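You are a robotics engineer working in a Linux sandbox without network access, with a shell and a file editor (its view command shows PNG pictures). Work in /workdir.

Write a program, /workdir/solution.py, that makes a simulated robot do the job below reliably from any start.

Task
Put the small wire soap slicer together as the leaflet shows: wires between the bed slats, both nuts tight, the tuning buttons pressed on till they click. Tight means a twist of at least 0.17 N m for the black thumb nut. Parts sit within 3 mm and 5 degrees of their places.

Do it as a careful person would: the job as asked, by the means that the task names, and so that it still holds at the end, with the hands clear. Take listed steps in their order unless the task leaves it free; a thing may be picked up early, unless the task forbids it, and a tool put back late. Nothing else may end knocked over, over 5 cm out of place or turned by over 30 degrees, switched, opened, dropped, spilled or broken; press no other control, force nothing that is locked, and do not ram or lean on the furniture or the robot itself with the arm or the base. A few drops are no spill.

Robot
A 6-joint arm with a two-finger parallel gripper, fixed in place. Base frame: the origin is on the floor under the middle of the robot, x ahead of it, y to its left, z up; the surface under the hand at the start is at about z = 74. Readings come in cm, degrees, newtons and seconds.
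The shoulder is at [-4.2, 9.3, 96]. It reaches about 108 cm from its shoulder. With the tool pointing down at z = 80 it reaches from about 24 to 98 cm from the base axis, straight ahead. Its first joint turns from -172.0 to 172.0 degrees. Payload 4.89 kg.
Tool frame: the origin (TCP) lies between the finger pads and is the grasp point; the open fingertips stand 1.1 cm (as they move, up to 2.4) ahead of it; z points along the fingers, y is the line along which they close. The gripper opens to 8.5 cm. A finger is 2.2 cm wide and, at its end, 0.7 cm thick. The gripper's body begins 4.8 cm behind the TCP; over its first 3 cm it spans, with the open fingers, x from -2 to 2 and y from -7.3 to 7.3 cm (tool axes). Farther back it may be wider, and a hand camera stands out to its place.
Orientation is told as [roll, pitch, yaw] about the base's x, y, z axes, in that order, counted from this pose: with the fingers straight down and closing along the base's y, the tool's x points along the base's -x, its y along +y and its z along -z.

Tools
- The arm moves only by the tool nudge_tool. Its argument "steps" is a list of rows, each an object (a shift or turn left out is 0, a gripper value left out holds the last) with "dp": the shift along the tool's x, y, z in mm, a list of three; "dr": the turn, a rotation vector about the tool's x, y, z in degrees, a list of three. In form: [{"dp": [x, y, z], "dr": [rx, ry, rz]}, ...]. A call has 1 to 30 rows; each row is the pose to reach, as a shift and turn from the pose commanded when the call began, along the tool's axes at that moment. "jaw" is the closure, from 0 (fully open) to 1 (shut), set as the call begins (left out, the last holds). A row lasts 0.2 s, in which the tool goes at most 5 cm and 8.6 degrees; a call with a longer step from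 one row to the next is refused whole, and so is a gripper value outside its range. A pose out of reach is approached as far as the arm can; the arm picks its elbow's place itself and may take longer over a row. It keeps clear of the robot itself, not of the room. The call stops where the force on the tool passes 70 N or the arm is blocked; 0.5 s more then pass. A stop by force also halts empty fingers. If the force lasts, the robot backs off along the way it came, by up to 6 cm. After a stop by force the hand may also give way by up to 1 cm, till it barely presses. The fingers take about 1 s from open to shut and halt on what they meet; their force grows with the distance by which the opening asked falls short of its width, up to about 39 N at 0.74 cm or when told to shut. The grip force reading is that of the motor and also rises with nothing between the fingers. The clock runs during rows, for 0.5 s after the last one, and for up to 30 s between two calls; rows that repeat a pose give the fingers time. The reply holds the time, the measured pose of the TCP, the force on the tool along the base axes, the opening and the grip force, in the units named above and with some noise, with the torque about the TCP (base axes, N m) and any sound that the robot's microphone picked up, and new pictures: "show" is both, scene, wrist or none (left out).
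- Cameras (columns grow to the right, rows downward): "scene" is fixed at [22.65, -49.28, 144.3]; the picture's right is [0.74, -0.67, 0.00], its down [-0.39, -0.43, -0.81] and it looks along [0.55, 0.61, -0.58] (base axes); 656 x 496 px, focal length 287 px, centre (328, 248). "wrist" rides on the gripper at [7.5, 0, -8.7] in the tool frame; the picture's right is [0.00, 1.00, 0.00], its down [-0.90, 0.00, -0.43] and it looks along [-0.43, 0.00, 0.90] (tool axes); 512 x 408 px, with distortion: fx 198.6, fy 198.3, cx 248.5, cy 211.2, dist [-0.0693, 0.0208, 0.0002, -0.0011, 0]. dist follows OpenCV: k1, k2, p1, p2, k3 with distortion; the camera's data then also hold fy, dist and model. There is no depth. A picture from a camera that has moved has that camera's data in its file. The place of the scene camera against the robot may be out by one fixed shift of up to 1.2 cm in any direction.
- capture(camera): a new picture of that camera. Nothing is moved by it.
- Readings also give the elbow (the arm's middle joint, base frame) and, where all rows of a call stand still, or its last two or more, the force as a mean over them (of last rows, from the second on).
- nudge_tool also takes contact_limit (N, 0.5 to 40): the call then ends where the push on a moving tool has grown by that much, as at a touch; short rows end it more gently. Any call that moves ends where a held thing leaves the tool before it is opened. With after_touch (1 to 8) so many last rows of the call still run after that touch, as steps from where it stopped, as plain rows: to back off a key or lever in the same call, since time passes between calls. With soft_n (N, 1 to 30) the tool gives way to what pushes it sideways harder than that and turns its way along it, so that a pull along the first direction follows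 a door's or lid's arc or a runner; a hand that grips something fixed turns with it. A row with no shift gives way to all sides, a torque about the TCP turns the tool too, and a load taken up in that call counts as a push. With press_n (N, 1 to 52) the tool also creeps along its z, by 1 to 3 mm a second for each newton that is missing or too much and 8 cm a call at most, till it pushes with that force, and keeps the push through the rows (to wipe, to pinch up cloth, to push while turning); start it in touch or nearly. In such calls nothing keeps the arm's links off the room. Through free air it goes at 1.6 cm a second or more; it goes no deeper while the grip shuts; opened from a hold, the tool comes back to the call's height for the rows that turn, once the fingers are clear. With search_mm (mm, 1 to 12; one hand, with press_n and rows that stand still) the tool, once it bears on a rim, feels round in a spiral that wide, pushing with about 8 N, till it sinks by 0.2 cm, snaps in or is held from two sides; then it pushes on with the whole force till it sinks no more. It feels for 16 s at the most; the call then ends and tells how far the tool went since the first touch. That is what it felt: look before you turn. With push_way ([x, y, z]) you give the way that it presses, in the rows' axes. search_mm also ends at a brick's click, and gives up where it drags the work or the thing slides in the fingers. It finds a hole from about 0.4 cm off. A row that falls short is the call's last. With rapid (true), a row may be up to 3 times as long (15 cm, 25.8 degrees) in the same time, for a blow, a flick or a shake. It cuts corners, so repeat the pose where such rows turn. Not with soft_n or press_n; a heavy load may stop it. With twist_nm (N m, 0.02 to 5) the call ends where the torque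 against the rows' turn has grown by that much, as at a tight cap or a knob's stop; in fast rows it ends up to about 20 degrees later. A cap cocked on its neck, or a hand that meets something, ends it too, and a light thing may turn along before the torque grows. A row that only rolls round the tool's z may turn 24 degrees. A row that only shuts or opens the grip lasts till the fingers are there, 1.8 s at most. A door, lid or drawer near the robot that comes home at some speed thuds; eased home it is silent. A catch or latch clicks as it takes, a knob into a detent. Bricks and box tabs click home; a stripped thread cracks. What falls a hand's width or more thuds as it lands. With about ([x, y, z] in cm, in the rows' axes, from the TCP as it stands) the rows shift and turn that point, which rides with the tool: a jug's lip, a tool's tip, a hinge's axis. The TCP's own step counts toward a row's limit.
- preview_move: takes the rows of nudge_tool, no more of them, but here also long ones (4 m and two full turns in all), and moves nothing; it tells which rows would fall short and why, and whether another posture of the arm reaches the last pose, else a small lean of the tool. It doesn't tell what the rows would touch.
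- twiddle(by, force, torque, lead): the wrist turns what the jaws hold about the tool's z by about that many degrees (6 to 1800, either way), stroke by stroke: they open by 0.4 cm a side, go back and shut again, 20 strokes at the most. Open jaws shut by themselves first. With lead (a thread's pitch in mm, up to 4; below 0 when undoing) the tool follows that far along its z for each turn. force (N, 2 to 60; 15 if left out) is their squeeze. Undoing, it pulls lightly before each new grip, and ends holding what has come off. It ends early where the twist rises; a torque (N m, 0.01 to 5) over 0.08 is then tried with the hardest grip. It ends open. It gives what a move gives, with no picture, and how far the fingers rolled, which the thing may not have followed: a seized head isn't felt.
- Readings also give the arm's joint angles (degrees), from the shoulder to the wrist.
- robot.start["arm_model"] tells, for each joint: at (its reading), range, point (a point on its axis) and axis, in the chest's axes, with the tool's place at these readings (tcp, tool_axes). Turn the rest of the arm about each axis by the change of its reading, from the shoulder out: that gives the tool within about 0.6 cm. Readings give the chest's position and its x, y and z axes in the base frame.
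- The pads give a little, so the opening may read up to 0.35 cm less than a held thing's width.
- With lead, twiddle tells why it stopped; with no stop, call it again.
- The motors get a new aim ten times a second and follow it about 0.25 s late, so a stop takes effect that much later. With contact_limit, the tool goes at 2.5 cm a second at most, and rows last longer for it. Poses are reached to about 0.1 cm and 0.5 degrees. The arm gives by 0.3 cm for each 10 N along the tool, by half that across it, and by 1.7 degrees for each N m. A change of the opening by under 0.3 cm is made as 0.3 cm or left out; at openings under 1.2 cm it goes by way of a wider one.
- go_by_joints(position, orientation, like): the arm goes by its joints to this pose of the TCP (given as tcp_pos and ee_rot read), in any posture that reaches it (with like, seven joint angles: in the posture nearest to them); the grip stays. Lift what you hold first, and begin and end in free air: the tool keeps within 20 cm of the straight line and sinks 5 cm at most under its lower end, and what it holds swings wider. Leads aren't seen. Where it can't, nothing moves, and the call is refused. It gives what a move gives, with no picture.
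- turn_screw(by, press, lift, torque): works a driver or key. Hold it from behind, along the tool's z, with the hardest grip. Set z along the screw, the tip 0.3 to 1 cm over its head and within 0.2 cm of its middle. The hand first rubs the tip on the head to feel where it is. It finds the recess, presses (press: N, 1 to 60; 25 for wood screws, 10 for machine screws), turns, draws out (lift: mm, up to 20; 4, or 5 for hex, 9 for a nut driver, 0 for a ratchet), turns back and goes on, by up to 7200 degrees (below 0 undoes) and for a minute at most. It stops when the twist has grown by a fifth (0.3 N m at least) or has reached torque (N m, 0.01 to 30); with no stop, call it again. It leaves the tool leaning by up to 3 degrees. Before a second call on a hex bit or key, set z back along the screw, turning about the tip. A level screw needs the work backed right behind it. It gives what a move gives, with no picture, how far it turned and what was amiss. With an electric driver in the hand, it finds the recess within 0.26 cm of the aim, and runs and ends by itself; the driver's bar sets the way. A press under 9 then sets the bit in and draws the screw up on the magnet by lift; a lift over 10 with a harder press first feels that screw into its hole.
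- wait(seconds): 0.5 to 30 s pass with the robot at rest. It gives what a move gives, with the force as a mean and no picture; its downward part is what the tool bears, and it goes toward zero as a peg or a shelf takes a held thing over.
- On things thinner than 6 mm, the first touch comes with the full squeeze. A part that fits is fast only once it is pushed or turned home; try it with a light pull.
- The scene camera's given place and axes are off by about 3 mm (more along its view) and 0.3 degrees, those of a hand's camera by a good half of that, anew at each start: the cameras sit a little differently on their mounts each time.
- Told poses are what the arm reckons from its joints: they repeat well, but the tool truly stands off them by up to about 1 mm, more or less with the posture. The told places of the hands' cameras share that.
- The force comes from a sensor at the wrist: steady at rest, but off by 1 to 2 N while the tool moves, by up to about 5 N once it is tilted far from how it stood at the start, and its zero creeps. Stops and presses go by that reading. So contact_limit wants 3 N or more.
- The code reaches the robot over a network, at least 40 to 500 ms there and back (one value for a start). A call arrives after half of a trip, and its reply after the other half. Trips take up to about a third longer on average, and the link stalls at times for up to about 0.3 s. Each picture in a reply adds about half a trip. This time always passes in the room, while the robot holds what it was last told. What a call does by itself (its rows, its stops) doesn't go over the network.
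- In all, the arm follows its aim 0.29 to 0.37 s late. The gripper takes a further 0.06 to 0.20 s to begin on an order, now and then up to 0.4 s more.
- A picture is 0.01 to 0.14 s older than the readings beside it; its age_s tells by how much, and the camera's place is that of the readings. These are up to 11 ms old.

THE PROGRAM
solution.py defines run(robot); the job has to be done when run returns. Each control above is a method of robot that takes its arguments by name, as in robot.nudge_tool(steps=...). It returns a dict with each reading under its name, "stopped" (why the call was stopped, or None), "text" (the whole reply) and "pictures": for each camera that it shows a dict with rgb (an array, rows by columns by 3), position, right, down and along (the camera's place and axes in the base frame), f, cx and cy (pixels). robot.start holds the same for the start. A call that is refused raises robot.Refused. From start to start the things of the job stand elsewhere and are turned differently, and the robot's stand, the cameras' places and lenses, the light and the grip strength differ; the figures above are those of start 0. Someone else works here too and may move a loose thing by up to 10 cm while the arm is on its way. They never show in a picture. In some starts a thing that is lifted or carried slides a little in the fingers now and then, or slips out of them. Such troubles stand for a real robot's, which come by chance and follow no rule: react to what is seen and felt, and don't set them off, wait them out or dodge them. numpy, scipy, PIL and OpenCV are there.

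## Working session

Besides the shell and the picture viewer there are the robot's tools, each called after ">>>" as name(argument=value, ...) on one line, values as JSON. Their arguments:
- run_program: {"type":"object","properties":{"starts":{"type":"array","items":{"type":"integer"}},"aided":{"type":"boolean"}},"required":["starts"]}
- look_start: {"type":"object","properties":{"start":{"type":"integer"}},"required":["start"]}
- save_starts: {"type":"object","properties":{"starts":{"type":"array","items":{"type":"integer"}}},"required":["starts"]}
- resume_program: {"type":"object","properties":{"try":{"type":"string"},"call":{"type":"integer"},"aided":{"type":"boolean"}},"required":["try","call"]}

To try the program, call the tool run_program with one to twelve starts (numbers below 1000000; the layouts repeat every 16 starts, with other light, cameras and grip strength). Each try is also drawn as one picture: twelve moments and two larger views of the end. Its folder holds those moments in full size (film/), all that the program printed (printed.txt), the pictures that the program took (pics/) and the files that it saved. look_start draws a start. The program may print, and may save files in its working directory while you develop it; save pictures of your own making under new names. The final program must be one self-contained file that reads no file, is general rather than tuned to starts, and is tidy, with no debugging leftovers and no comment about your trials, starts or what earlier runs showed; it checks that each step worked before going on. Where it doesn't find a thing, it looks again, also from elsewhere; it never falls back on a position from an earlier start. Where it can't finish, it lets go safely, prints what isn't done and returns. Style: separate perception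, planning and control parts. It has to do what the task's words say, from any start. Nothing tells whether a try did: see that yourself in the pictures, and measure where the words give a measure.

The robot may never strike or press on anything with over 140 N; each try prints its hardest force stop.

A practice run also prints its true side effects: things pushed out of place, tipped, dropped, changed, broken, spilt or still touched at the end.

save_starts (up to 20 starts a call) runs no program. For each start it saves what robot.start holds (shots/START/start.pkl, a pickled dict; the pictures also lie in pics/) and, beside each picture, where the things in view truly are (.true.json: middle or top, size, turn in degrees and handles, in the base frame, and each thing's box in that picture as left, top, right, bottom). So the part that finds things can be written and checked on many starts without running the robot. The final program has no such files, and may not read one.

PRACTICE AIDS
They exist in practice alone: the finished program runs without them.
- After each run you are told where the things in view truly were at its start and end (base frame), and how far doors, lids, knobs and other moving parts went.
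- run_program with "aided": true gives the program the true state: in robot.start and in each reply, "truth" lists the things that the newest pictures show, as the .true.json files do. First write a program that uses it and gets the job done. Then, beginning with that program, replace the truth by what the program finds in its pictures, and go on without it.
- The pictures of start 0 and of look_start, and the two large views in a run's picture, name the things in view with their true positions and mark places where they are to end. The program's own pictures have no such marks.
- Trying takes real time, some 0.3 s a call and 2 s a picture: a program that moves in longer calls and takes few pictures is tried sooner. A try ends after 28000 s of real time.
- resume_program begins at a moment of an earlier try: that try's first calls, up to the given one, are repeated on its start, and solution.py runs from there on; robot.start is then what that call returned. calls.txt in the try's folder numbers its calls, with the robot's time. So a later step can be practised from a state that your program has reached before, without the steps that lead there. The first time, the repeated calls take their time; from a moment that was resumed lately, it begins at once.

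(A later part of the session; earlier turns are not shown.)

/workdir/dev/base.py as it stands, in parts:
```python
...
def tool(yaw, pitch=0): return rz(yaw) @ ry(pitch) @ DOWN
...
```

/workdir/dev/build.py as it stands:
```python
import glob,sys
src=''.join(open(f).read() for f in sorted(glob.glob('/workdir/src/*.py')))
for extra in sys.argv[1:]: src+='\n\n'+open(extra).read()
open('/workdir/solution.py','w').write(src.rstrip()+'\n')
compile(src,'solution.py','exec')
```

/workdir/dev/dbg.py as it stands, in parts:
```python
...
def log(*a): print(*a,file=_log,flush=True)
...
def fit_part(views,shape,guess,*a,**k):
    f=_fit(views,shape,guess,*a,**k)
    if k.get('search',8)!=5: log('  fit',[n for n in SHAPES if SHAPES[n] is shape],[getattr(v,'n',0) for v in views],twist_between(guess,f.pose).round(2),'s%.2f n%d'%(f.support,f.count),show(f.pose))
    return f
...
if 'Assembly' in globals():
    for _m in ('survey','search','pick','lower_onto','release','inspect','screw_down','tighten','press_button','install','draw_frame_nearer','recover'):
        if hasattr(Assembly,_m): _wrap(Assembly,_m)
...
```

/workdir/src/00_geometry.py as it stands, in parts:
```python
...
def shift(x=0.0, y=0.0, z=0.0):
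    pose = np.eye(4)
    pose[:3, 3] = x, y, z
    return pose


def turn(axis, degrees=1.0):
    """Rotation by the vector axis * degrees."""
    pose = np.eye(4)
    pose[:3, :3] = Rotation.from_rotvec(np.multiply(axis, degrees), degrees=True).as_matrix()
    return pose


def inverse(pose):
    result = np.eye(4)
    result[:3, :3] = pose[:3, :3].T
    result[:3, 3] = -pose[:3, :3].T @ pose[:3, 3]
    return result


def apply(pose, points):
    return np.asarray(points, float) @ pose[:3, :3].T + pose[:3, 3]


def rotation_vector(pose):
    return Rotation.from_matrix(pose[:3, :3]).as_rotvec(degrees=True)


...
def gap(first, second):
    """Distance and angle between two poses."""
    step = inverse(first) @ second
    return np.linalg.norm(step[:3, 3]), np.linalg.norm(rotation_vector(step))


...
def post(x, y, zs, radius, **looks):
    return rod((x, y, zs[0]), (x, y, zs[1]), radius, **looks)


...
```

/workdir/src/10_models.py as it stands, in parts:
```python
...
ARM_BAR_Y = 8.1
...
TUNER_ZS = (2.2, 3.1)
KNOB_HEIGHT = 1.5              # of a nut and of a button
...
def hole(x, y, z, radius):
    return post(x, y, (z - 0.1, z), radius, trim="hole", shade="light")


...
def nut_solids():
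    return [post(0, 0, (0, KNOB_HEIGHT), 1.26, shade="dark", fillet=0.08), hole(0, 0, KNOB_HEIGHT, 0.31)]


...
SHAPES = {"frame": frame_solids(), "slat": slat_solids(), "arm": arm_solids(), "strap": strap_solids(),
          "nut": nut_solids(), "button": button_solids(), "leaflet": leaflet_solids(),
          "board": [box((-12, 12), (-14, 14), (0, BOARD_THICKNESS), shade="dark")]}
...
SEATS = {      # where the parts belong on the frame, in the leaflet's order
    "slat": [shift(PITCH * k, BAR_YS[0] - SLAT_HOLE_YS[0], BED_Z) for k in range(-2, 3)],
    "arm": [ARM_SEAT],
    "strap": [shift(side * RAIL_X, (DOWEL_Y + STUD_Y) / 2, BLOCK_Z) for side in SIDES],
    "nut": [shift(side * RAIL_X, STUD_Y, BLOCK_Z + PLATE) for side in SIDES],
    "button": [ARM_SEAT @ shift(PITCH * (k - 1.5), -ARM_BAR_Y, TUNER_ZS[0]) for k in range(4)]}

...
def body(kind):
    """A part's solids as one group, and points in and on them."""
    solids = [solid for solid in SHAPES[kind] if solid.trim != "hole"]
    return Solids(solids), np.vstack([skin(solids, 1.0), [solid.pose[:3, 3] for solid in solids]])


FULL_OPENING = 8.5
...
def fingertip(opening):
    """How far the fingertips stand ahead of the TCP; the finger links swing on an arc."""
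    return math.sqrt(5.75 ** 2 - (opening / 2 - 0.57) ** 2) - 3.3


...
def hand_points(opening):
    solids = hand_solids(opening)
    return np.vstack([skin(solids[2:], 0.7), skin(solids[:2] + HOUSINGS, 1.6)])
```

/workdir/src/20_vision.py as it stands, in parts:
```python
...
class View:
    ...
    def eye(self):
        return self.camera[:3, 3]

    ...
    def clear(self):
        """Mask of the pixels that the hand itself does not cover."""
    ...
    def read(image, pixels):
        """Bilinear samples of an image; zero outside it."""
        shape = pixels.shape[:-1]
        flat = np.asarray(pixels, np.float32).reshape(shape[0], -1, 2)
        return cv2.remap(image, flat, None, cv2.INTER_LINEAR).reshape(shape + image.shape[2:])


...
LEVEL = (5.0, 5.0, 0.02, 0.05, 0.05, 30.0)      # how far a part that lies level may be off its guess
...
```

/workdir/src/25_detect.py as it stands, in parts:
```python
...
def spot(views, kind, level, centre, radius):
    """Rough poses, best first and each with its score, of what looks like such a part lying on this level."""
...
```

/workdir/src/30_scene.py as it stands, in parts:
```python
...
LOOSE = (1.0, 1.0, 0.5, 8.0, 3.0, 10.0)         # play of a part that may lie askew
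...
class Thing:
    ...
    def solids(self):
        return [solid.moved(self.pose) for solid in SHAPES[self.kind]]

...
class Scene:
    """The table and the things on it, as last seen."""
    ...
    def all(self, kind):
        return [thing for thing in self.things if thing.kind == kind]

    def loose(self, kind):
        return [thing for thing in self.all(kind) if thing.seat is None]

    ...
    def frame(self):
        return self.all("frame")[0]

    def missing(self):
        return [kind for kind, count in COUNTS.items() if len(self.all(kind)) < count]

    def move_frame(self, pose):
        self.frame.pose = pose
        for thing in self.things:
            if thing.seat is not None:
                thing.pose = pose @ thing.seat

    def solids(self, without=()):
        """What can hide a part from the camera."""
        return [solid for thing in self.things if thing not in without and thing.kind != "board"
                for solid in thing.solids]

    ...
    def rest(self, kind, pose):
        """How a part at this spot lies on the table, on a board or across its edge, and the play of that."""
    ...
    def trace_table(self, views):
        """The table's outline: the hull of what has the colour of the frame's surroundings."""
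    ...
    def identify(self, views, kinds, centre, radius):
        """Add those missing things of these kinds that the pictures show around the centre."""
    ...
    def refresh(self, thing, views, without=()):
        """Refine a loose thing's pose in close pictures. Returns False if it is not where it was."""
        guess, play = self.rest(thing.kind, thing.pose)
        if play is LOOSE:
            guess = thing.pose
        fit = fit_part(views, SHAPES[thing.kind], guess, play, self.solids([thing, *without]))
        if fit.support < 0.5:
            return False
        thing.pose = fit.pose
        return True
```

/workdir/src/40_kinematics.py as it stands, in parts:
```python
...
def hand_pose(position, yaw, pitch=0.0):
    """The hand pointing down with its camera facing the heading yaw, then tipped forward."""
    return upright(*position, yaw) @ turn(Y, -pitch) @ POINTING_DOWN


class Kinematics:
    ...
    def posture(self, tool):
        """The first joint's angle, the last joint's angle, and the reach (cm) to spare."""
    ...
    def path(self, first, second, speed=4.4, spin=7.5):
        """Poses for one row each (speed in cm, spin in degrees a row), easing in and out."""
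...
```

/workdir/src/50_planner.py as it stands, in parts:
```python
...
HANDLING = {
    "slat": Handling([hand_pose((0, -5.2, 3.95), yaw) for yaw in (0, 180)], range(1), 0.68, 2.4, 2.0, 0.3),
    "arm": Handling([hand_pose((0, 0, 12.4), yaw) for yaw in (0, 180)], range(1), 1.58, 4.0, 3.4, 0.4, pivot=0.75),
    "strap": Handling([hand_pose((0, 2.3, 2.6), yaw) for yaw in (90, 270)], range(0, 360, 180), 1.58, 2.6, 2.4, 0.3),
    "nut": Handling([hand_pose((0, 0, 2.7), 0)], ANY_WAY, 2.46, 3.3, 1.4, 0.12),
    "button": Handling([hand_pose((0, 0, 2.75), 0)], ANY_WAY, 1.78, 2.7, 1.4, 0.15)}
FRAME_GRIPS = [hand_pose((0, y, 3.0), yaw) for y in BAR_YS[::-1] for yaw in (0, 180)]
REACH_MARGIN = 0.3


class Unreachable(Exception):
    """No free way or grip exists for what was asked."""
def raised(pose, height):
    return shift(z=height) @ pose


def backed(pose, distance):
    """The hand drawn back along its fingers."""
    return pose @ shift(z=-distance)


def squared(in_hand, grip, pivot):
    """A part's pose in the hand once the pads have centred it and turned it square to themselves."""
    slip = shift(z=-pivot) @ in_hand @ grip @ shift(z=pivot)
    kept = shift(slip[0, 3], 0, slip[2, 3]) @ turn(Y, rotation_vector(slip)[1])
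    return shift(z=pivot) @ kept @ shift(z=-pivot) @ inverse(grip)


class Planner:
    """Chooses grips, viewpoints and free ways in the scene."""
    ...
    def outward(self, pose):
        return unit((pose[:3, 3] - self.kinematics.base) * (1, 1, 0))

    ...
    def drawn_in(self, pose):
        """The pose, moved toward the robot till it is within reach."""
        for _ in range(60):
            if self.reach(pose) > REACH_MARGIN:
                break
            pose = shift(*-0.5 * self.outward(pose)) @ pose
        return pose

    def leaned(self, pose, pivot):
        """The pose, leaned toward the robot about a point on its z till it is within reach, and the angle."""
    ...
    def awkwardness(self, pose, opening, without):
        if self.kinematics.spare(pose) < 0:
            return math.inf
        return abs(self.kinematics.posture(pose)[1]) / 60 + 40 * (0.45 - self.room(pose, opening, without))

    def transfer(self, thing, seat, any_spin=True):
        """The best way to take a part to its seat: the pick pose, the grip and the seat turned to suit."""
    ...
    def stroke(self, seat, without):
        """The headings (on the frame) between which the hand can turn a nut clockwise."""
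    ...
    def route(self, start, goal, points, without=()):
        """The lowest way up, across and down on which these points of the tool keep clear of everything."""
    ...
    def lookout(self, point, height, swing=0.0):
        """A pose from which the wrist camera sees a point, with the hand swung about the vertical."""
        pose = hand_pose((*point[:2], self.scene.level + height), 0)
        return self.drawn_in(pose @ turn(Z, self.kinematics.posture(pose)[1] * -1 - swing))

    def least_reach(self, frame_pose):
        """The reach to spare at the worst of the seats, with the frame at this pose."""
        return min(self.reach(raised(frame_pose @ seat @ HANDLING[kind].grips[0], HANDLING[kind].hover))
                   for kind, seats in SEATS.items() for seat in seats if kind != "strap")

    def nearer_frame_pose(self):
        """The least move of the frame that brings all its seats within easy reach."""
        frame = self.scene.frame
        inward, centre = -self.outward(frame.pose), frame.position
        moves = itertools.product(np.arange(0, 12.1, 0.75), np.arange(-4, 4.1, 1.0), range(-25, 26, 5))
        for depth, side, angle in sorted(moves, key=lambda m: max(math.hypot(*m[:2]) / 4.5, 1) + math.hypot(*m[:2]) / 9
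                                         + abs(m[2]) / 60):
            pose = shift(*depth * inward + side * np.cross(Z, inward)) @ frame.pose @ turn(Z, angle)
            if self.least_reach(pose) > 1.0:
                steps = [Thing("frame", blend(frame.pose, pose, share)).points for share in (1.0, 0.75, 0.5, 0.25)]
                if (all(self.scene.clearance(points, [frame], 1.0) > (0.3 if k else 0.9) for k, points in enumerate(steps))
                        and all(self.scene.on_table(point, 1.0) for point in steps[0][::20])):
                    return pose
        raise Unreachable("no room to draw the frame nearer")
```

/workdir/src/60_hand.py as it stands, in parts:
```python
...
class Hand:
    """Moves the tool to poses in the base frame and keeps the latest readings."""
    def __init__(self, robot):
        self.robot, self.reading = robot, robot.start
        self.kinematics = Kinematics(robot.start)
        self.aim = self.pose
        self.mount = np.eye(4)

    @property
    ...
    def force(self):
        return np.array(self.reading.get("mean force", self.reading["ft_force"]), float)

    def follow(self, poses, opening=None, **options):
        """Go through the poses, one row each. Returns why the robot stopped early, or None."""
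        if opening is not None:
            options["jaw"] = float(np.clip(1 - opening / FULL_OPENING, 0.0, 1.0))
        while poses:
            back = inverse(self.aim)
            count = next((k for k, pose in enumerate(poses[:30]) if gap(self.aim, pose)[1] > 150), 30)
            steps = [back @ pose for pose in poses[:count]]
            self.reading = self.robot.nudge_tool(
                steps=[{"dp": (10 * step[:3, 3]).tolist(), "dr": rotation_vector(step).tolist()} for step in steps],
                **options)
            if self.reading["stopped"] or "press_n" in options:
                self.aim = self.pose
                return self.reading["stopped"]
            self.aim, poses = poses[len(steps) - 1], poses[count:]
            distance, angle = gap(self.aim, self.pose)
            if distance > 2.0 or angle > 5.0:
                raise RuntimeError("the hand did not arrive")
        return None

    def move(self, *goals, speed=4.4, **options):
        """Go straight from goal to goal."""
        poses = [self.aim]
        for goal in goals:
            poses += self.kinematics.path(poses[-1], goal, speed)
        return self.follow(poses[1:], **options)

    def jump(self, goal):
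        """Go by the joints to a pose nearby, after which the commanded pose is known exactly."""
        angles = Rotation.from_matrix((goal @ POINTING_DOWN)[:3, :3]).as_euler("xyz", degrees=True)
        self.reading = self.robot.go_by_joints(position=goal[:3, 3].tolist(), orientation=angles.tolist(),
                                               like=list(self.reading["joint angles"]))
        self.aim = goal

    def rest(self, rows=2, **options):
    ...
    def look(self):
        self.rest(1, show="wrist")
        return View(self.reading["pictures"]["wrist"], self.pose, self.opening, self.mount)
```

```bash
cd /workdir; python - <<'EOF'
s=open('src/10_models.py').read()
s=s.replace('''    return [post(0, 0, (0, KNOB_HEIGHT), 1.26, shade="dark", fillet=0.08), hole(0, 0, KNOB_HEIGHT, 0.31)]''','''    return [post(0, 0, (0.5, KNOB_HEIGHT), 1.23, shade="dark", fillet=0.08), post(0, 0, (0, 0.5), 0.6, trim="none"),
            hole(0, 0, KNOB_HEIGHT, 0.31)]''')
s=s.replace("-ARM_BAR_Y, TUNER_ZS[0]) for k in range(4)]}","-ARM_BAR_Y, TUNER_ZS[0] + 0.05) for k in range(4)]}")
open('src/10_models.py','w').write(s)

s=open('src/60_hand.py').read()
a=s.index("    def follow"); b=s.index("    def move")
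s=s[:a]+'''    def take(self, reading):
        self.reading = reading
        self.sounds += [line for line in reading["text"].splitlines() if line.startswith("heard")]

    def follow(self, poses, opening=None, **options):
        """Go through the poses, one row each. Returns why the robot stopped early, or None."""
        if opening is not None:
            options["jaw"] = float(np.clip(1 - opening / FULL_OPENING, 0.0, 1.0))
        if not self.aim_known:
            self.jump(self.aim)
        while poses:
            back = inverse(self.aim)
            count = next((k for k, pose in enumerate(poses[:30]) if gap(self.aim, pose)[1] > 150), 30)
            steps = [back @ pose for pose in poses[:count]]
            self.take(self.robot.nudge_tool(
                steps=[{"dp": (10 * step[:3, 3]).tolist(), "dr": rotation_vector(step).tolist()} for step in steps],
                **options))
            self.aim, poses = poses[len(steps) - 1], poses[count:]
            distance, angle = gap(self.aim, self.pose)
            stopped = self.reading["stopped"] or ("fell short" if distance > 3.5 or angle > 6.0 else None)
            if stopped or "press_n" in options:
                self.aim, self.aim_known = self.pose, False
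                return stopped
        return None

'''+s[b:]
s=s.replace('''        self.aim = self.pose
        self.mount = np.eye(4)
''','''        self.aim, self.aim_known = self.pose, True
        self.mount = np.eye(4)
        self.sounds = []
''')
s=s.replace('''        self.reading = self.robot.go_by_joints(position=goal[:3, 3].tolist(), orientation=angles.tolist(),
                                               like=list(self.reading["joint angles"]))
        self.aim = goal
''','''        self.take(self.robot.go_by_joints(position=goal[:3, 3].tolist(), orientation=angles.tolist(),
                                          like=list(self.reading["joint angles"])))
        self.aim, self.aim_known = self.pose if self.reading["stopped"] else goal, True
''')
open('src/60_hand.py','w').write(s)

s=open('src/50_planner.py').read()
s=s.replace("if self.least_reach(pose) > 1.0:","if self.least_reach(pose) > EASY_REACH + 0.4:")
s=s.replace("REACH_MARGIN = 0.3\n","FRAME_OPENING = 3.8\nREACH_MARGIN, EASY_REACH = 0.3, 1.0\n")
s=s.replace("inward, centre = -self.outward(frame.pose), frame.position","inward = -self.outward(frame.pose)")
s=s.replace("ANY_WAY, 2.46, 3.3, 1.4, 0.12)","ANY_WAY, 2.44, 3.3, 2.0, 0.75)").replace("ANY_WAY, 1.78, 2.7, 1.4, 0.15)","ANY_WAY, 1.78, 2.7, 2.1, 0.45)")
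open('src/50_planner.py','w').write(s)

s=open('src/30_scene.py').read()
s=s.replace("        if fit.support < 0.5:\n            return False\n        thing.pose = fit.pose","        if fit.support < 0.42:\n            return False\n        thing.pose = fit.pose")
s=s.rstrip()+'''

    def measure_frame(self, views, by="frame"):
        """Refine the frame's pose, and with it all that is mounted, by its own edges or by the arm's."""
        thing = self.all(by)[0]
        seat = np.eye(4) if thing.seat is None else thing.seat
        guess = self.rest("frame", self.frame.pose)[0] @ seat
        fit = fit_part(views, SHAPES[by], guess, (0.5, 0.5, 0.04, 0.05, 0.05, 3.0), self.solids([thing]))
        if fit.support > 0.5:
            self.move_frame(fit.pose @ inverse(seat))
        return fit.support > 0.5

    def find_moved_frame(self, views):
        """Find the frame, with what is mounted on it, near where it was."""
        start, fits = self.frame.pose, []
        for pose, _ in spot(views, "frame", self.level, start[:3, 3], 14)[:5] + [(start, 0)]:
            self.move_frame(pose)
            fits.append(fit_part(views, SHAPES["frame"], pose, LEVEL, self.solids([self.frame]), search=10))
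        best = max(fits, key=lambda fit: fit.support)
        self.move_frame(best.pose if best.support > 0.6 else start)
        return best.support > 0.6

    def is_seated(self, thing, views):
        """Whether the pictures show a part at its seat."""
        fit = fit_part(views, SHAPES[thing.kind], thing.pose, (0.3, 0.3, 0.3, 2, 2, 2), self.solids([thing]))
        distance, angle = gap(thing.pose, fit.pose)
        return fit.support > 0.5 and distance < 0.35 and angle < 3.0


'''
open('src/30_scene.py','w').write(s)
EOF
cat > src/70_job.py <<'EOF'
# ======================================================================================
# Control: the job
# ======================================================================================

SURVEY_BEARINGS = (8, 27, 46, 65, 84)
SURVEY_RADIUS, SURVEY_HEIGHT = 68.0, 30.0
LOOK_HEIGHT = 4.5                                # over a grip, for the last look at a part
IN_HAND = (0.3, 0.04, 0.12, 0.3, 2.0, 0.3)       # play of a held part, along and about the tool's axes
THREAD_LEAD = 0.1
NUT_TRAVEL = 0.58                                # from where a nut first bears on its stud to where it is tight
TIGHT, TIGHT_AIM = 0.21, 0.26                    # N m, with a margin over what the task asks
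HARDEST_PRESS = 56.0
ATTEMPTS = 6


class Mishap(Exception):
    """A step did not work out and may be tried again."""


class Assembly:
    """Puts the slicer together, step by step."""

    def __init__(self, robot):
        self.hand = Hand(robot)
        self.scene = Scene()
        self.planner = Planner(self.hand.kinematics, self.scene)
        self.held = self.in_hand = self.taken_from = None
        self.last_seen = {}

    # ---- moving about ----

    def travel(self, goal, opening=None):
        """Go to a pose by a free way, with whatever the hand holds."""
        widths = {round(width, 1) for width in (self.hand.opening, opening) if width is not None}
        points = [hand_points(width) for width in widths]
        if self.held:
            points.append(apply(self.in_hand, body(self.held.kind)[1]))
        way = self.planner.route(self.hand.aim, goal, np.vstack(points), [self.held])
        stopped = self.hand.move(*way, opening=opening)
        self.check_hold()
        if stopped:
            self.withdraw(3.0)
            raise Mishap(f"stopped on the way: {stopped}")

    def withdraw(self, height):
        self.hand.move(self.planner.drawn_in(raised(self.hand.aim, height)), speed=2.0)

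    def check_hold(self):
        if self.held:
            self.held.pose = self.hand.pose @ self.in_hand
            if self.hand.opening < HANDLING[self.held.kind].width - 0.35:
                thing, self.held = self.held, None
                self.lose(thing, "slipped from the fingers")

    def lose(self, thing, why):
        self.scene.things.remove(thing)
        self.last_seen[thing.kind] = thing.position
        raise Mishap(f"a {thing.kind} {why}")

    # ---- finding things ----

    def sweep(self):
        """Pictures along an arc over the table."""
        hand, views = self.hand, []
        base, pan = hand.kinematics.base, hand.kinematics.posture(hand.pose)[0]
        height = self.scene.level + SURVEY_HEIGHT
        self.withdraw(max(0.0, height - hand.aim[2, 3]))
        for angle in sorted(SURVEY_BEARINGS, reverse=bool(pan > np.mean(SURVEY_BEARINGS))):
            point = base * (1, 1, 0) + apply(turn(Z, angle), (SURVEY_RADIUS, 0, height))
            hand.move(hand_pose(point, angle), opening=FULL_OPENING)
            views.append(hand.look())
        return views

    def look_around(self, point, height, swings):
        views = []
        for swing in swings:
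            self.travel(self.planner.lookout(point, height, swing), FULL_OPENING)
            views.append(self.hand.look())
        return views

    def survey(self):
        """Find the frame, calibrate the wrist camera on it, and find everything else."""
        scene = self.scene
        for _ in range(3):
            scene.things, views = [], self.sweep()
            centre = views[len(views) // 2].tool[:3, 3]
            scene.identify(views, ["frame"], centre, 60)
            if not scene.all("frame"):
                continue
            scene.trace_table(views)
            scene.identify(views, ["leaflet", "arm"], centre, 60)
            close = self.look_around(scene.frame.position, 15, (-110, 0, 110))
            others = scene.solids([scene.frame])
            fit = fit_part(close + views, SHAPES["frame"], scene.frame.pose, (2, 2, 1, 0.05, 0.05, 5), others,
                           reaches=(6, 4, 2.5, 1.5, 1.5), calibrate=True)
            if all(fit_part([view], SHAPES["frame"], fit.pose, (0.05,) * 6, others, search=0).support > 0.55
                   for view in (views[len(views) // 2], *close)):
                break
        else:
            raise Unreachable("the frame was not found")
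        self.hand.mount, scene.level = close[0].mount, fit.pose[2, 3]
        scene.things = [Thing("frame", fit.pose)]
        for kinds in (["leaflet", "board"], ["arm", "slat"], ["strap", "nut", "button"]):
            scene.identify(views, kinds, centre, 60)

    def search(self, kind):
        """Look for a missing part: where it was last seen, then all over the table."""
        scene, views = self.scene, []
        places = [self.last_seen[kind]] if kind in self.last_seen else []
        for place in places + [board.position for board in scene.all("board")] + [scene.frame.position]:
            views += self.look_around(place, 20, (-50, 50))
            scene.identify(views[-2:], [kind], place, 25)
            if kind not in scene.missing():
                return
        scene.identify(views + self.sweep(), [kind], scene.frame.position, 60)

    def find_frame_again(self):
        if not self.scene.find_moved_frame(self.look_around(self.scene.frame.position, 22, (-60, 0, 60))):
            raise Unreachable("the frame was lost from sight")

    # ---- picking up ----

    def close_on(self, pose, width, opening):
        """Go down the last stretch to a grip and shut the fingers; on failure, back out."""
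        hand, start = self.hand, self.hand.aim
        hand.move(backed(pose, 2.0), speed=2.0)
        if hand.follow([backed(pose, distance) for distance in np.linspace(1.6, 0, 5)], contact_limit=6):
            if gap(hand.pose, pose)[0] > 0.45:
                hand.move(start, speed=2.0)
                raise Mishap("the fingers met something on the way down")
            hand.jump(backed(hand.pose, 0.1))
        hand.rest(3, opening=0.0)
        if abs(hand.opening - width) > 0.3:
            hand.rest(3, opening=opening)
            hand.move(start, speed=2.0)
            raise Mishap("the fingers did not close on the part")

    def pick(self, thing, seat):
        """Take a part in the grip that suits its seat. Returns the seat, turned as the part will sit."""
        hand, scene, handling = self.hand, self.scene, HANDLING[thing.kind]
        for _ in range(3):
            pick, spin, grip, turned_seat = self.planner.transfer(thing, seat, thing.kind != "nut")
            hover = self.planner.drawn_in(backed(pick, LOOK_HEIGHT))
            views, planned = [], thing.position
            if scene.rest(thing.kind, thing.pose)[1] is LOOSE:
                side = -np.sign(hover[:3, 1] @ self.planner.outward(hover)) or 1
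                self.travel(self.planner.drawn_in(raised(hover @ shift(y=6 * side), 3)), handling.opening)
                views.append(hand.look())
            self.travel(hover, handling.opening)
            views.append(hand.look())
            if not scene.refresh(thing, views):
                self.lose(thing, "is not where it was")
            if np.linalg.norm(thing.position - planned) < 0.8:
                break
        self.taken_from = thing.pose @ turn(Z, spin)
        self.close_on(self.planner.leaned(self.taken_from @ grip, handling.pivot)[0], handling.width, handling.opening)
        self.held, self.in_hand = thing, squared(inverse(hand.pose) @ self.taken_from, grip, handling.pivot)
        hand.move(self.planner.drawn_in(backed(hand.aim, 2.5)), speed=1.5)
        self.check_hold()
        return turned_seat

    def draw_frame_nearer(self):
        """Slide the frame toward the robot by a cross bar."""
        hand, scene, planner = self.hand, self.scene, self.planner
        target = planner.nearer_frame_pose()
        grip = min(FRAME_GRIPS, key=lambda grip: grip[1, 3] ** 2 + sum(
            planner.awkwardness(pose @ grip, FRAME_OPENING, []) for pose in (scene.frame.pose, target)))
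        self.travel(planner.drawn_in(raised(scene.frame.pose @ grip, LOOK_HEIGHT)), FRAME_OPENING)
        if not scene.measure_frame([hand.look()]):
            self.find_frame_again()
            return
        self.close_on(scene.frame.pose @ grip, 2.2, FRAME_OPENING)
        hand.move(raised(hand.aim, 0.25), raised(target @ grip, 0.25), target @ grip, speed=0.7)
        hand.rest(3, opening=FRAME_OPENING)
        scene.move_frame(hand.pose @ inverse(grip))
        self.withdraw(8.0)
        if not scene.measure_frame([hand.look()]):
            self.find_frame_again()

    # ---- putting down ----

    def measure_held(self, view):
        thing, axes = self.held, np.abs(self.in_hand[:3, :3])
        play = np.concatenate([IN_HAND[:3] @ axes, IN_HAND[3:] @ axes])
        fit = fit_part([view], SHAPES[thing.kind], view.tool @ self.in_hand, play, self.scene.solids([thing]))
        if fit.support > 0.45:
            thing.pose, self.in_hand = fit.pose, inverse(view.tool) @ fit.pose
        return fit.support > 0.45

    def lower_onto(self, seat):
        """Bring the held part down on its seat. Returns how far above the seat it came to bear."""
        hand, scene, kind = self.hand, self.scene, self.held.kind
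        hover = HANDLING[kind].hover

        def goal():
            return scene.frame.pose @ seat @ inverse(self.in_hand)

        for _ in range(3):
            self.travel(raised(goal(), hover))
            view, before = hand.look(), goal()
            self.check_hold()
            if not self.measure_held(view):
                raise Mishap(f"a {kind} has turned in the fingers")
            if not scene.measure_frame([view], "arm" if kind == "button" else "frame"):
                self.frame_lost = True
                raise Mishap("the frame is not where it was")
            if gap(before, goal())[0] < 0.5 and gap(before, goal())[1] < 2.5:
                break
        hand.jump(raised(goal(), hover - 0.3))
        miss = (scene.frame.pose @ seat - hand.pose @ self.in_hand)[:3, 3]
        end = shift(*miss) @ hand.aim
        hand.follow([raised(end, height) for height in np.arange(hover - 0.7, -0.3, -0.2)], contact_limit=5)
        self.check_hold()
        return (inverse(scene.frame.pose @ seat) @ self.held.pose)[2, 3]

    def place(self, seat):
        """Set the held part into its seat."""
        kind = self.held.kind
        for _ in range(4):
            if self.lower_onto(seat) < HANDLING[kind].tolerance:
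                return
            self.hand.jump(raised(self.hand.pose, 0.8))
        raise Mishap(f"a {kind} does not go into its seat")

    def release(self):
        thing, self.held = self.held, None
        self.hand.rest(3, opening=HANDLING[thing.kind].opening)
        self.withdraw(3.5)

    def put_back(self):
        """Set the held part down where it was taken from."""
        end = self.planner.leaned(self.taken_from @ inverse(self.in_hand), HANDLING[self.held.kind].pivot)[0]
        self.travel(self.planner.drawn_in(backed(end, 3.0)))
        self.hand.follow([backed(end, distance) for distance in np.arange(2.5, -0.3, -0.25)], contact_limit=5)
        self.held.pose = self.taken_from
        self.release()

    # ---- fastening ----

    def screw_down(self, seat, first, last):
        """Run the held nut down its stud, stroke by stroke, and tighten it."""
        hand, handling = self.hand, HANDLING["nut"]
        stud, span, turned = self.scene.frame.pose @ seat, first - last, 0.0

        def pose(angle):
            height = max(0.0, NUT_TRAVEL - THREAD_LEAD * (turned + angle) / 360)
            return raised(stud @ turn(Z, first - angle) @ handling.grips[0], height)

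        def regrip():
            hand.follow([hand.aim] * 2 + hand.kinematics.path(hand.aim, pose(0), spin=7.5), opening=handling.opening)

        angles = np.linspace(0, span, math.ceil(span / 12) + 1)[1:]
        axis = hand.pose @ self.in_hand
        hand.follow([raised(axis @ turn(Z, -angle) @ inverse(self.in_hand), -0.05) for angle in angles])
        hand.follow([raised(hand.aim, 0.2)])
        hand.follow([raised(hand.aim, -0.2)])
        self.check_hold()
        self.held, turned, twist = None, span, 0.0
        while turned < 1.6 * 360 * NUT_TRAVEL / THREAD_LEAD:
            regrip()
            if twist > 0.08:
                twist = self.tighten(pose, span)
                if twist > TIGHT:
                    return
            else:
                rows = [pose(0)] * 2 + [pose(angle) for angle in angles]
                twist = 0.1 if hand.follow(rows, opening=0.0, twist_nm=0.1) else 0.0
            if abs(hand.opening - handling.width) > 0.3:
                raise Mishap("the nut is not on its stud")
            turned += span
        raise Mishap("the nut does not draw tight")

    def tighten(self, pose, span):
        """Turn a nut on in small steps. Returns the greatest twist that two readings in a row showed."""
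        hand, twists = self.hand, [0.0]
        hand.rest(3, opening=0.0)
        for angle in np.arange(2.5, span, 2.5):
            hand.follow([pose(angle)])
            twists.append(hand.reading["wrist_torque"][2])
            if min(twists[-2:]) > TIGHT_AIM or (angle > 25 and max(twists) < 0.06):
                break
        return max(map(min, zip(twists, twists[1:])))

    def press_button(self, thing):
        """Press a button home with the closed fingertips. Returns whether it clicked."""
        hand = self.hand
        top = shift(z=KNOB_HEIGHT + fingertip(0) - HANDLING["button"].grips[0][2, 3]) @ thing.pose @ \
            HANDLING["button"].grips[0]
        hand.rest(3, opening=0.0)
        hand.jump(raised(top, 1.3))
        hand.follow([raised(top, height) for height in np.arange(1.1, -0.5, -0.2)], contact_limit=4)
        for _ in range(14):
            if any("snap" in sound or "click" in sound for sound in hand.sounds) or hand.force[2] > HARDEST_PRESS:
                break
            hand.follow([raised(hand.aim, -0.25)])
        hand.follow([raised(top, 0.5)])
        self.withdraw(3.0)
        return any("snap" in sound or "click" in sound for sound in hand.sounds)

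    # ---- the steps ----

    def mount(self, thing, seat):
        """Take one part, put it in its seat, fasten it and check it."""
        scene, kind = self.scene, thing.kind
        if kind == "nut":
            first, last = self.planner.stroke(seat, [thing])
            seat = seat @ turn(Z, first)
        seat = self.pick(thing, seat)
        self.hand.sounds.clear()
        self.place(seat)
        if kind == "nut":
            self.screw_down(seat @ turn(Z, -first), first, last)
            self.held = thing
        self.release()
        thing.seat, thing.pose = seat, scene.frame.pose @ seat
        clicked = kind != "button" or self.press_button(thing)
        view = self.hand.look()
        scene.measure_frame([view])
        if not scene.is_seated(thing, [view]):
            print("NOT SEATED", kind)
        if not clicked:
            print("NO CLICK")

    def install(self, kind, seat):
        scene = self.scene
        for _ in range(ATTEMPTS):
            try:
                if self.held:
                    self.put_back()
                if self.frame_lost:
                    self.find_frame_again()
                    self.frame_lost = False
                if kind in scene.missing():
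                    self.search(kind)
                if not scene.loose(kind):
                    raise Unreachable(f"a {kind} was not found")
                if self.planner.least_reach(scene.frame.pose) < EASY_REACH and not scene.loose("slat")[5:] \
                        and all(thing.seat is None for thing in scene.things):
                    self.draw_frame_nearer()
                target = (scene.frame.pose @ seat)[:3, 3]
                self.mount(min(scene.loose(kind), key=lambda thing: np.linalg.norm(thing.position - target)), seat)
                return
            except Mishap as mishap:
                print(mishap)
        raise Unreachable(f"a {kind} could not be put in place")

    def assemble(self):
        self.frame_lost = False
        self.survey()
        for kind, seats in SEATS.items():
            for seat in seats:
                self.install(kind, seat)
        self.travel(self.planner.lookout(self.scene.frame.position, 26))


def run(robot):
    Assembly(robot).assemble()
EOF
sed -i "s/'inspect',/'mount','put_back','find_frame_again',/" dev/dbg.py; python dev/build.py dev/dbg.py
cat > dev/sum.py <<'EOF'
import sys,re,glob
for d in sorted(sum((glob.glob('/workdir/runs/%s*'%a) for a in sys.argv[1:]),[])):
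    L=open(d+'/log.txt').read().split('\n'); out=[d.split('/')[-1]]; kind=''; lo=[]
    for i,l in enumerate(L):
        if l.startswith('mount'): out.append(l)
        elif l.startswith('> install'):
            k=l.split()[2]
            if k!=kind: out.append('\n '+k); kind=k
            out.append('|')
        elif l.startswith('< lower_onto'):
            v=re.findall(r'-?\d+\.?\d*',l); out.append('%s(%d,%d)'%(v[0],round(float(v[1])*100),round(float(v[2])*100)))
        elif l.startswith('< tighten'): out.append('T'+l.split()[2])
        elif l.startswith('< press_button'): out.append('click' if 'True' in l else 'NOCLICK')
        elif l.startswith(('> search','> put_back','> find_frame','> draw','> recover')): out.append(l.split()[1].upper())
        elif l.startswith('!') and not L[i-1].startswith('!'): out.append(l[:90])
        elif 'heard' in l and 'snap' not in l: out.append(l[l.index('heard'):][:30])
        elif l.startswith('  fit'):
            s=float(re.search(r' s(\d\.\d+)',l)[1])
            if s<0.6: out.append('low:%s%s=%.2f'%(l.split("'")[1],re.search(r"\] \[([\d, ]+)\]",l)[1],s))
    print(' '.join(out))
EOF
```

```text
(no output)
```

>>> run_program(starts=[46,32,35])

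```text
start 46: the program ran to its end; ended at 982 s after 396 calls; force stops 0; side effects: none; picture: runs/022_start46/film.png
truly, at the start (base frame, cm): slicer frame middle [56.2, 69.1, 76.8], turned 41.0 degrees; four wire arm middle [36.8, 91.8, 81.0], turned -30.0 degrees; bed slat middle [75.2, 58.8, 76.7], turned -45.0 degrees; bed slat middle [78.5, 55.5, 76.7], turned -45.0 degrees; bed slat middle [81.8, 52.1, 76.7], turned -45.0 degrees; bed slat middle [85.2, 48.8, 76.7], turned -45.0 degrees; bed slat middle [88.5, 45.5, 76.7], turned -45.0 degrees; bearing strap middle [53.8, 47.4, 74.4], turned -90.0 degrees; bearing strap middle [83.8, 30.2, 74.4], turned -8.0 degrees; tuning button middle [22.5, 83.6, 75.5], turned -30.0 degrees; tuning button middle [27.2, 80.8, 75.5], turned -30.0 degrees; black thumb nut middle [63.5, 47.8, 75.5], turned -179.0 degrees; black thumb nut middle [77.5, 35.8, 75.5], turned -45.0 degrees
truly, at the end (base frame, cm): slicer frame middle [53.7, 65.4, 76.8], turned 63.0 degrees; four wire arm middle [55.3, 64.7, 82.8], turned 63.0 degrees; bed slat middle [52.3, 59.7, 78.1], turned 63.0 degrees; bed slat middle [53.6, 62.2, 78.1], turned 63.0 degrees; bed slat middle [54.9, 64.8, 78.1], turned 63.0 degrees; bed slat middle [56.2, 67.4, 78.1], turned 63.0 degrees; bed slat middle [57.5, 69.9, 78.1], turned 63.0 degrees; bearing strap middle [42.5, 59.4, 78.4], turned -117.0 degrees; bearing strap middle [52.0, 78.0, 78.4], turned -117.0 degrees; tuning button middle [64.4, 64.8, 79.7], turned -57.0 degrees; tuning button middle [63.1, 62.2, 79.7], turned -57.0 degrees; tuning button middle [61.8, 59.7, 79.7], turned -19.0 degrees; tuning button middle [60.5, 57.1, 79.7], turned -162.0 degrees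; black thumb nut middle [40.1, 60.7, 79.6], turned -173.0 degrees; black thumb nut middle [49.7, 79.2, 79.6], turned 101.0 degrees; slicer parts board middle [77.1, 47.4, 74.4], turned -45.0 degrees
a slat is not where it was

start 32: the program crashed; ended at 726 s after 272 calls; force stops 4, the hardest at 141 N; side effects: none; picture: runs/022_start32/film.png
truly, at the start (base frame, cm): slicer frame middle [52.0, 44.7, 76.8], turned 162.0 degrees; four wire arm middle [32.3, 69.2, 81.0], turned -38.0 degrees; bed slat middle [71.7, 34.0, 76.7], turned -45.0 degrees; bed slat middle [75.0, 30.7, 76.7], turned -45.0 degrees; bed slat middle [78.3, 27.4, 76.7], turned -45.0 degrees; bed slat middle [81.6, 24.1, 76.7], turned -45.0 degrees; bed slat middle [85.0, 20.8, 76.7], turned -45.0 degrees; bearing strap middle [82.8, 5.7, 74.4], turned -122.0 degrees; bearing strap middle [59.7, 13.2, 74.4], turned -135.0 degrees; black thumb nut middle [61.9, 23.1, 75.5], turned -45.0 degrees; black thumb nut middle [74.0, 11.0, 75.5], turned -45.0 degrees; slicer parts board middle [73.6, 22.7, 74.4], turned -45.0 degrees
truly, at the end (base frame, cm): slicer frame middle [51.9, 44.7, 76.8], turned 161.0 degrees; four wire arm middle [52.4, 46.4, 82.8], turned 161.0 degrees; bed slat middle [57.8, 44.2, 78.1], turned 161.0 degrees; bed slat middle [55.1, 45.1, 78.1], turned 161.0 degrees; bed slat middle [52.4, 46.0, 78.1], turned 161.0 degrees; bed slat middle [49.6, 46.9, 78.1], turned 161.0 degrees; bed slat middle [46.9, 47.8, 78.1], turned 161.0 degrees; bearing strap middle [39.7, 41.1, 78.4], turned -18.0 degrees; bearing strap middle [59.5, 34.5, 78.4], turned -19.0 degrees; tuning button middle [25.6, 56.3, 75.5], turned -38.0 degrees; tuning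 button middle [29.9, 52.9, 75.5], turned -38.0 degrees; black thumb nut middle [58.6, 32.0, 79.6], turned 73.0 degrees; black thumb nut middle [41.8, 39.7, 75.0], turned -133.0 degrees; slicer arm board middle [29.9, 66.2, 74.4], turned -38.0 degrees; slicer parts board middle [73.6, 22.7, 74.4], turned -45.0 degrees; soap slicer leaflet middle [75.6, 61.4, 87.3], turned -45.0 degrees
NOT SEATED nut
the nut is not on its stud
a nut is not where it was
stopped on the way: stopped in row 21: the force on the tool passed its limit at 70 N (the readings are from after the stop); the commanded pose is now the measured one
stopped on the way: stopped in row 6: the force on the tool passed its limit at 141 N (the readings are from after the stop); the commanded pose is now the measured one
stopped on the way: stopped in row 5: the force on the tool passed its limit at 138 N (the readings are from after the stop); the commanded pose is now the measured one
stopped on the way: stopped in row 6: the force on the tool passed its limit at 139 N (the readings are from after the stop); the commanded pose is now the measured one
Traceback (most recent call last):
  File "solution.py", line 1665, in run
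    def run(robot): _run(_Proxy(robot))
                    ~~~~^^^^^^^^^^^^^^^
  File "solution.py", line 1603, in run
    Assembly(robot).assemble()
    ~~~~~~~~~~~~~~~~~~~~~~~~^^
  File "solution.py", line 1598, in assemble
    self.install(kind, seat)
    ~~~~~~~~~~~~^^^^^^^^^^^^
  File "solution.py", line 1651, in g
    try: r=f(self,*a,**k)
           ~^^^^^^^^^^^^^
  File "solution.py", line 1591, in install
    raise Unreachable(f"a {kind} could not be put in place")
<run_path>.Unreachable: a nut could not be put in place

start 35: the program ran to its end; ended at 1112 s after 421 calls; force stops 0; side effects: none; picture: runs/022_start35/film.png
truly, at the start (base frame, cm): slicer frame middle [55.3, 62.8, 76.8], turned 51.0 degrees; four wire arm middle [32.5, 85.7, 81.0], turned -49.0 degrees; bed slat middle [75.2, 52.5, 76.7], turned 99.0 degrees; bed slat middle [79.7, 47.3, 76.7], turned -47.0 degrees; bed slat middle [82.9, 43.9, 76.7], turned -47.0 degrees; bed slat middle [86.1, 40.5, 76.7], turned -47.0 degrees; bed slat middle [89.3, 37.1, 76.7], turned -47.0 degrees; bearing strap middle [91.9, 22.6, 74.4], turned -27.0 degrees; bearing strap middle [68.0, 28.9, 75.2], turned -63.0 degrees; tuning button middle [15.1, 81.9, 75.5], turned -33.0 degrees; tuning button middle [20.0, 78.3, 75.5], turned -49.0 degrees; tuning button middle [23.6, 74.2, 75.5], turned -49.0 degrees; tuning button middle [27.2, 70.0, 75.5], turned -49.0 degrees; black thumb nut middle [66.4, 40.0, 75.5], turned -47.0 degrees; black thumb nut middle [78.1, 27.7, 75.5], turned -47.0 degrees; slicer parts board middle [78.1, 39.3, 74.4], turned -47.0 degrees
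truly, at the end (base frame, cm): slicer frame middle [55.2, 62.7, 76.8], turned 53.0 degrees; four wire arm middle [56.5, 61.6, 82.8], turned 53.0 degrees; bed slat middle [52.8, 57.3, 78.1], turned 53.0 degrees; bed slat middle [54.5, 59.6, 78.1], turned 53.0 degrees; bed slat middle [56.2, 61.9, 78.1], turned 53.0 degrees; bed slat middle [58.0, 64.1, 78.1], turned 53.0 degrees; bed slat middle [59.7, 66.4, 78.1], turned 53.0 degrees; bearing strap middle [55.6, 75.4, 78.4], turned -126.0 degrees; bearing strap middle [43.0, 58.8, 78.4], turned -128.0 degrees; tuning button middle [65.6, 60.1, 79.7], turned -69.0 degrees; tuning button middle [63.8, 57.8, 79.7], turned -86.0 degrees; tuning button middle [62.1, 55.6, 79.7], turned -70.0 degrees; tuning button middle [60.4, 53.3, 79.7], turned -71.0 degrees; black thumb nut middle [41.0, 60.4, 79.6], turned -50.0 degrees; black thumb nut middle [53.6, 76.9, 79.6], turned 88.0 degrees; soap slicer leaflet middle [73.2, 86.4, 87.3], turned -56.0 degrees
a slat is not where it was
```

```bash
cd /workdir && wc -l src/* dev/*.py && python dev/sum.py 022 | head -80
```

```text
   174 src/00_geometry.py
   143 src/10_models.py
   324 src/20_vision.py
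   111 src/25_detect.py
   173 src/30_scene.py
    69 src/40_kinematics.py
   177 src/50_planner.py
    75 src/60_hand.py
   357 src/70_job.py
    46 dev/base.py
     5 dev/build.py
    60 dev/dbg.py
    52 dev/dims.py
    30 dev/e1.py
    11 dev/e2.py
    38 dev/e3.py
    30 dev/e4.py
    10 dev/e5.py
    12 dev/e6.py
    10 dev/e7.py
    25 dev/e8.py
     6 dev/e9.py
    23 dev/layouts.py
    38 dev/lib.py
    29 dev/meas.py
    13 dev/mont.py
    20 dev/sum.py
    16 dev/tdetect.py
  2077 total
022_start32 mount [-0.04 -0.13  0.08 -0.09  0.22  0.17] missing [] 
 slat | 0.06(2,2) | 0.06(0,-1) | 0.04(0,6) | 0.07(-9,-3) | 0.03(4,-1) 
 arm | 1.13(5,-4) -0.02(4,-2) 
 strap | -0.08(-3,-6) | -0.05(-3,1) 
 nut | 0.57(1,5) T0.3 | 0.68(0,-4) ! screw_down Mishap('the nut is not on its stud') low:nut39=0.00 ! pick Mishap('a nut is not where it was') SEARCH ! pick Mishap('stopped on the way: stopped in row 21: the force on the tool passed its lim ! pick Mishap('stopped on the way: stopped in row 6: the force on the tool passed its limi ! pick Mishap('stopped on the way: stopped in row 5: the force on the tool passed its limi ! pick Mishap('stopped on the way: stopped in row 6: the force on the tool passed its limi
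022_start35 mount [ 0.05 -0.02  0.08 -0.07  0.14  0.07] missing [] 
 slat | DRAW_FRAME_NEARER 0.04(6,-1) | 0.04(7,-3) | low:slat18=0.12 ! pick Mishap('a slat is not where it was') SEARCH 0.02(-2,5) | 0.87(8,-6) 0.17(-11,-4) | 0.01(1,3) 
 arm | 1.02(1,-1) 0.98(2,-5) 0.03(1,2) 
 strap | 0.64(-1,-7) 1.4(1,4) -0.09(-5,-8) | -0.04(1,1) 
 nut | 0.56(-6,-1) T0.27 low:frame47=0.58 | 0.59(1,1) T0.3 
 button | 0.61(1,2) 0.08(0,0) click | 0.14(4,-5) click | 0.12(-1,0) click | 0.0(1,-2) click
022_start46 mount [-0.04  0.03 -0.02 -0.13  0.13  0.08] missing [] 
 slat | DRAW_FRAME_NEARER -0.05(6,3) | low:slat14=0.15 ! pick Mishap('a slat is not where it was') SEARCH -0.05(-2,2) | -0.09(8,2) | -0.04(2,1) | -0.08(2,6) 
 arm | 0.92(2,0) -0.0(0,-2) 
 strap | -0.02(-5,-6) | 0.01(-1,0) 
 nut | 0.57(-3,-1) T0.27 | 0.61(4,-6) T0.32 
 button | 0.17(1,9) click | 0.16(-7,4) click | 0.13(0,1) click | 0.17(4,5) click
```

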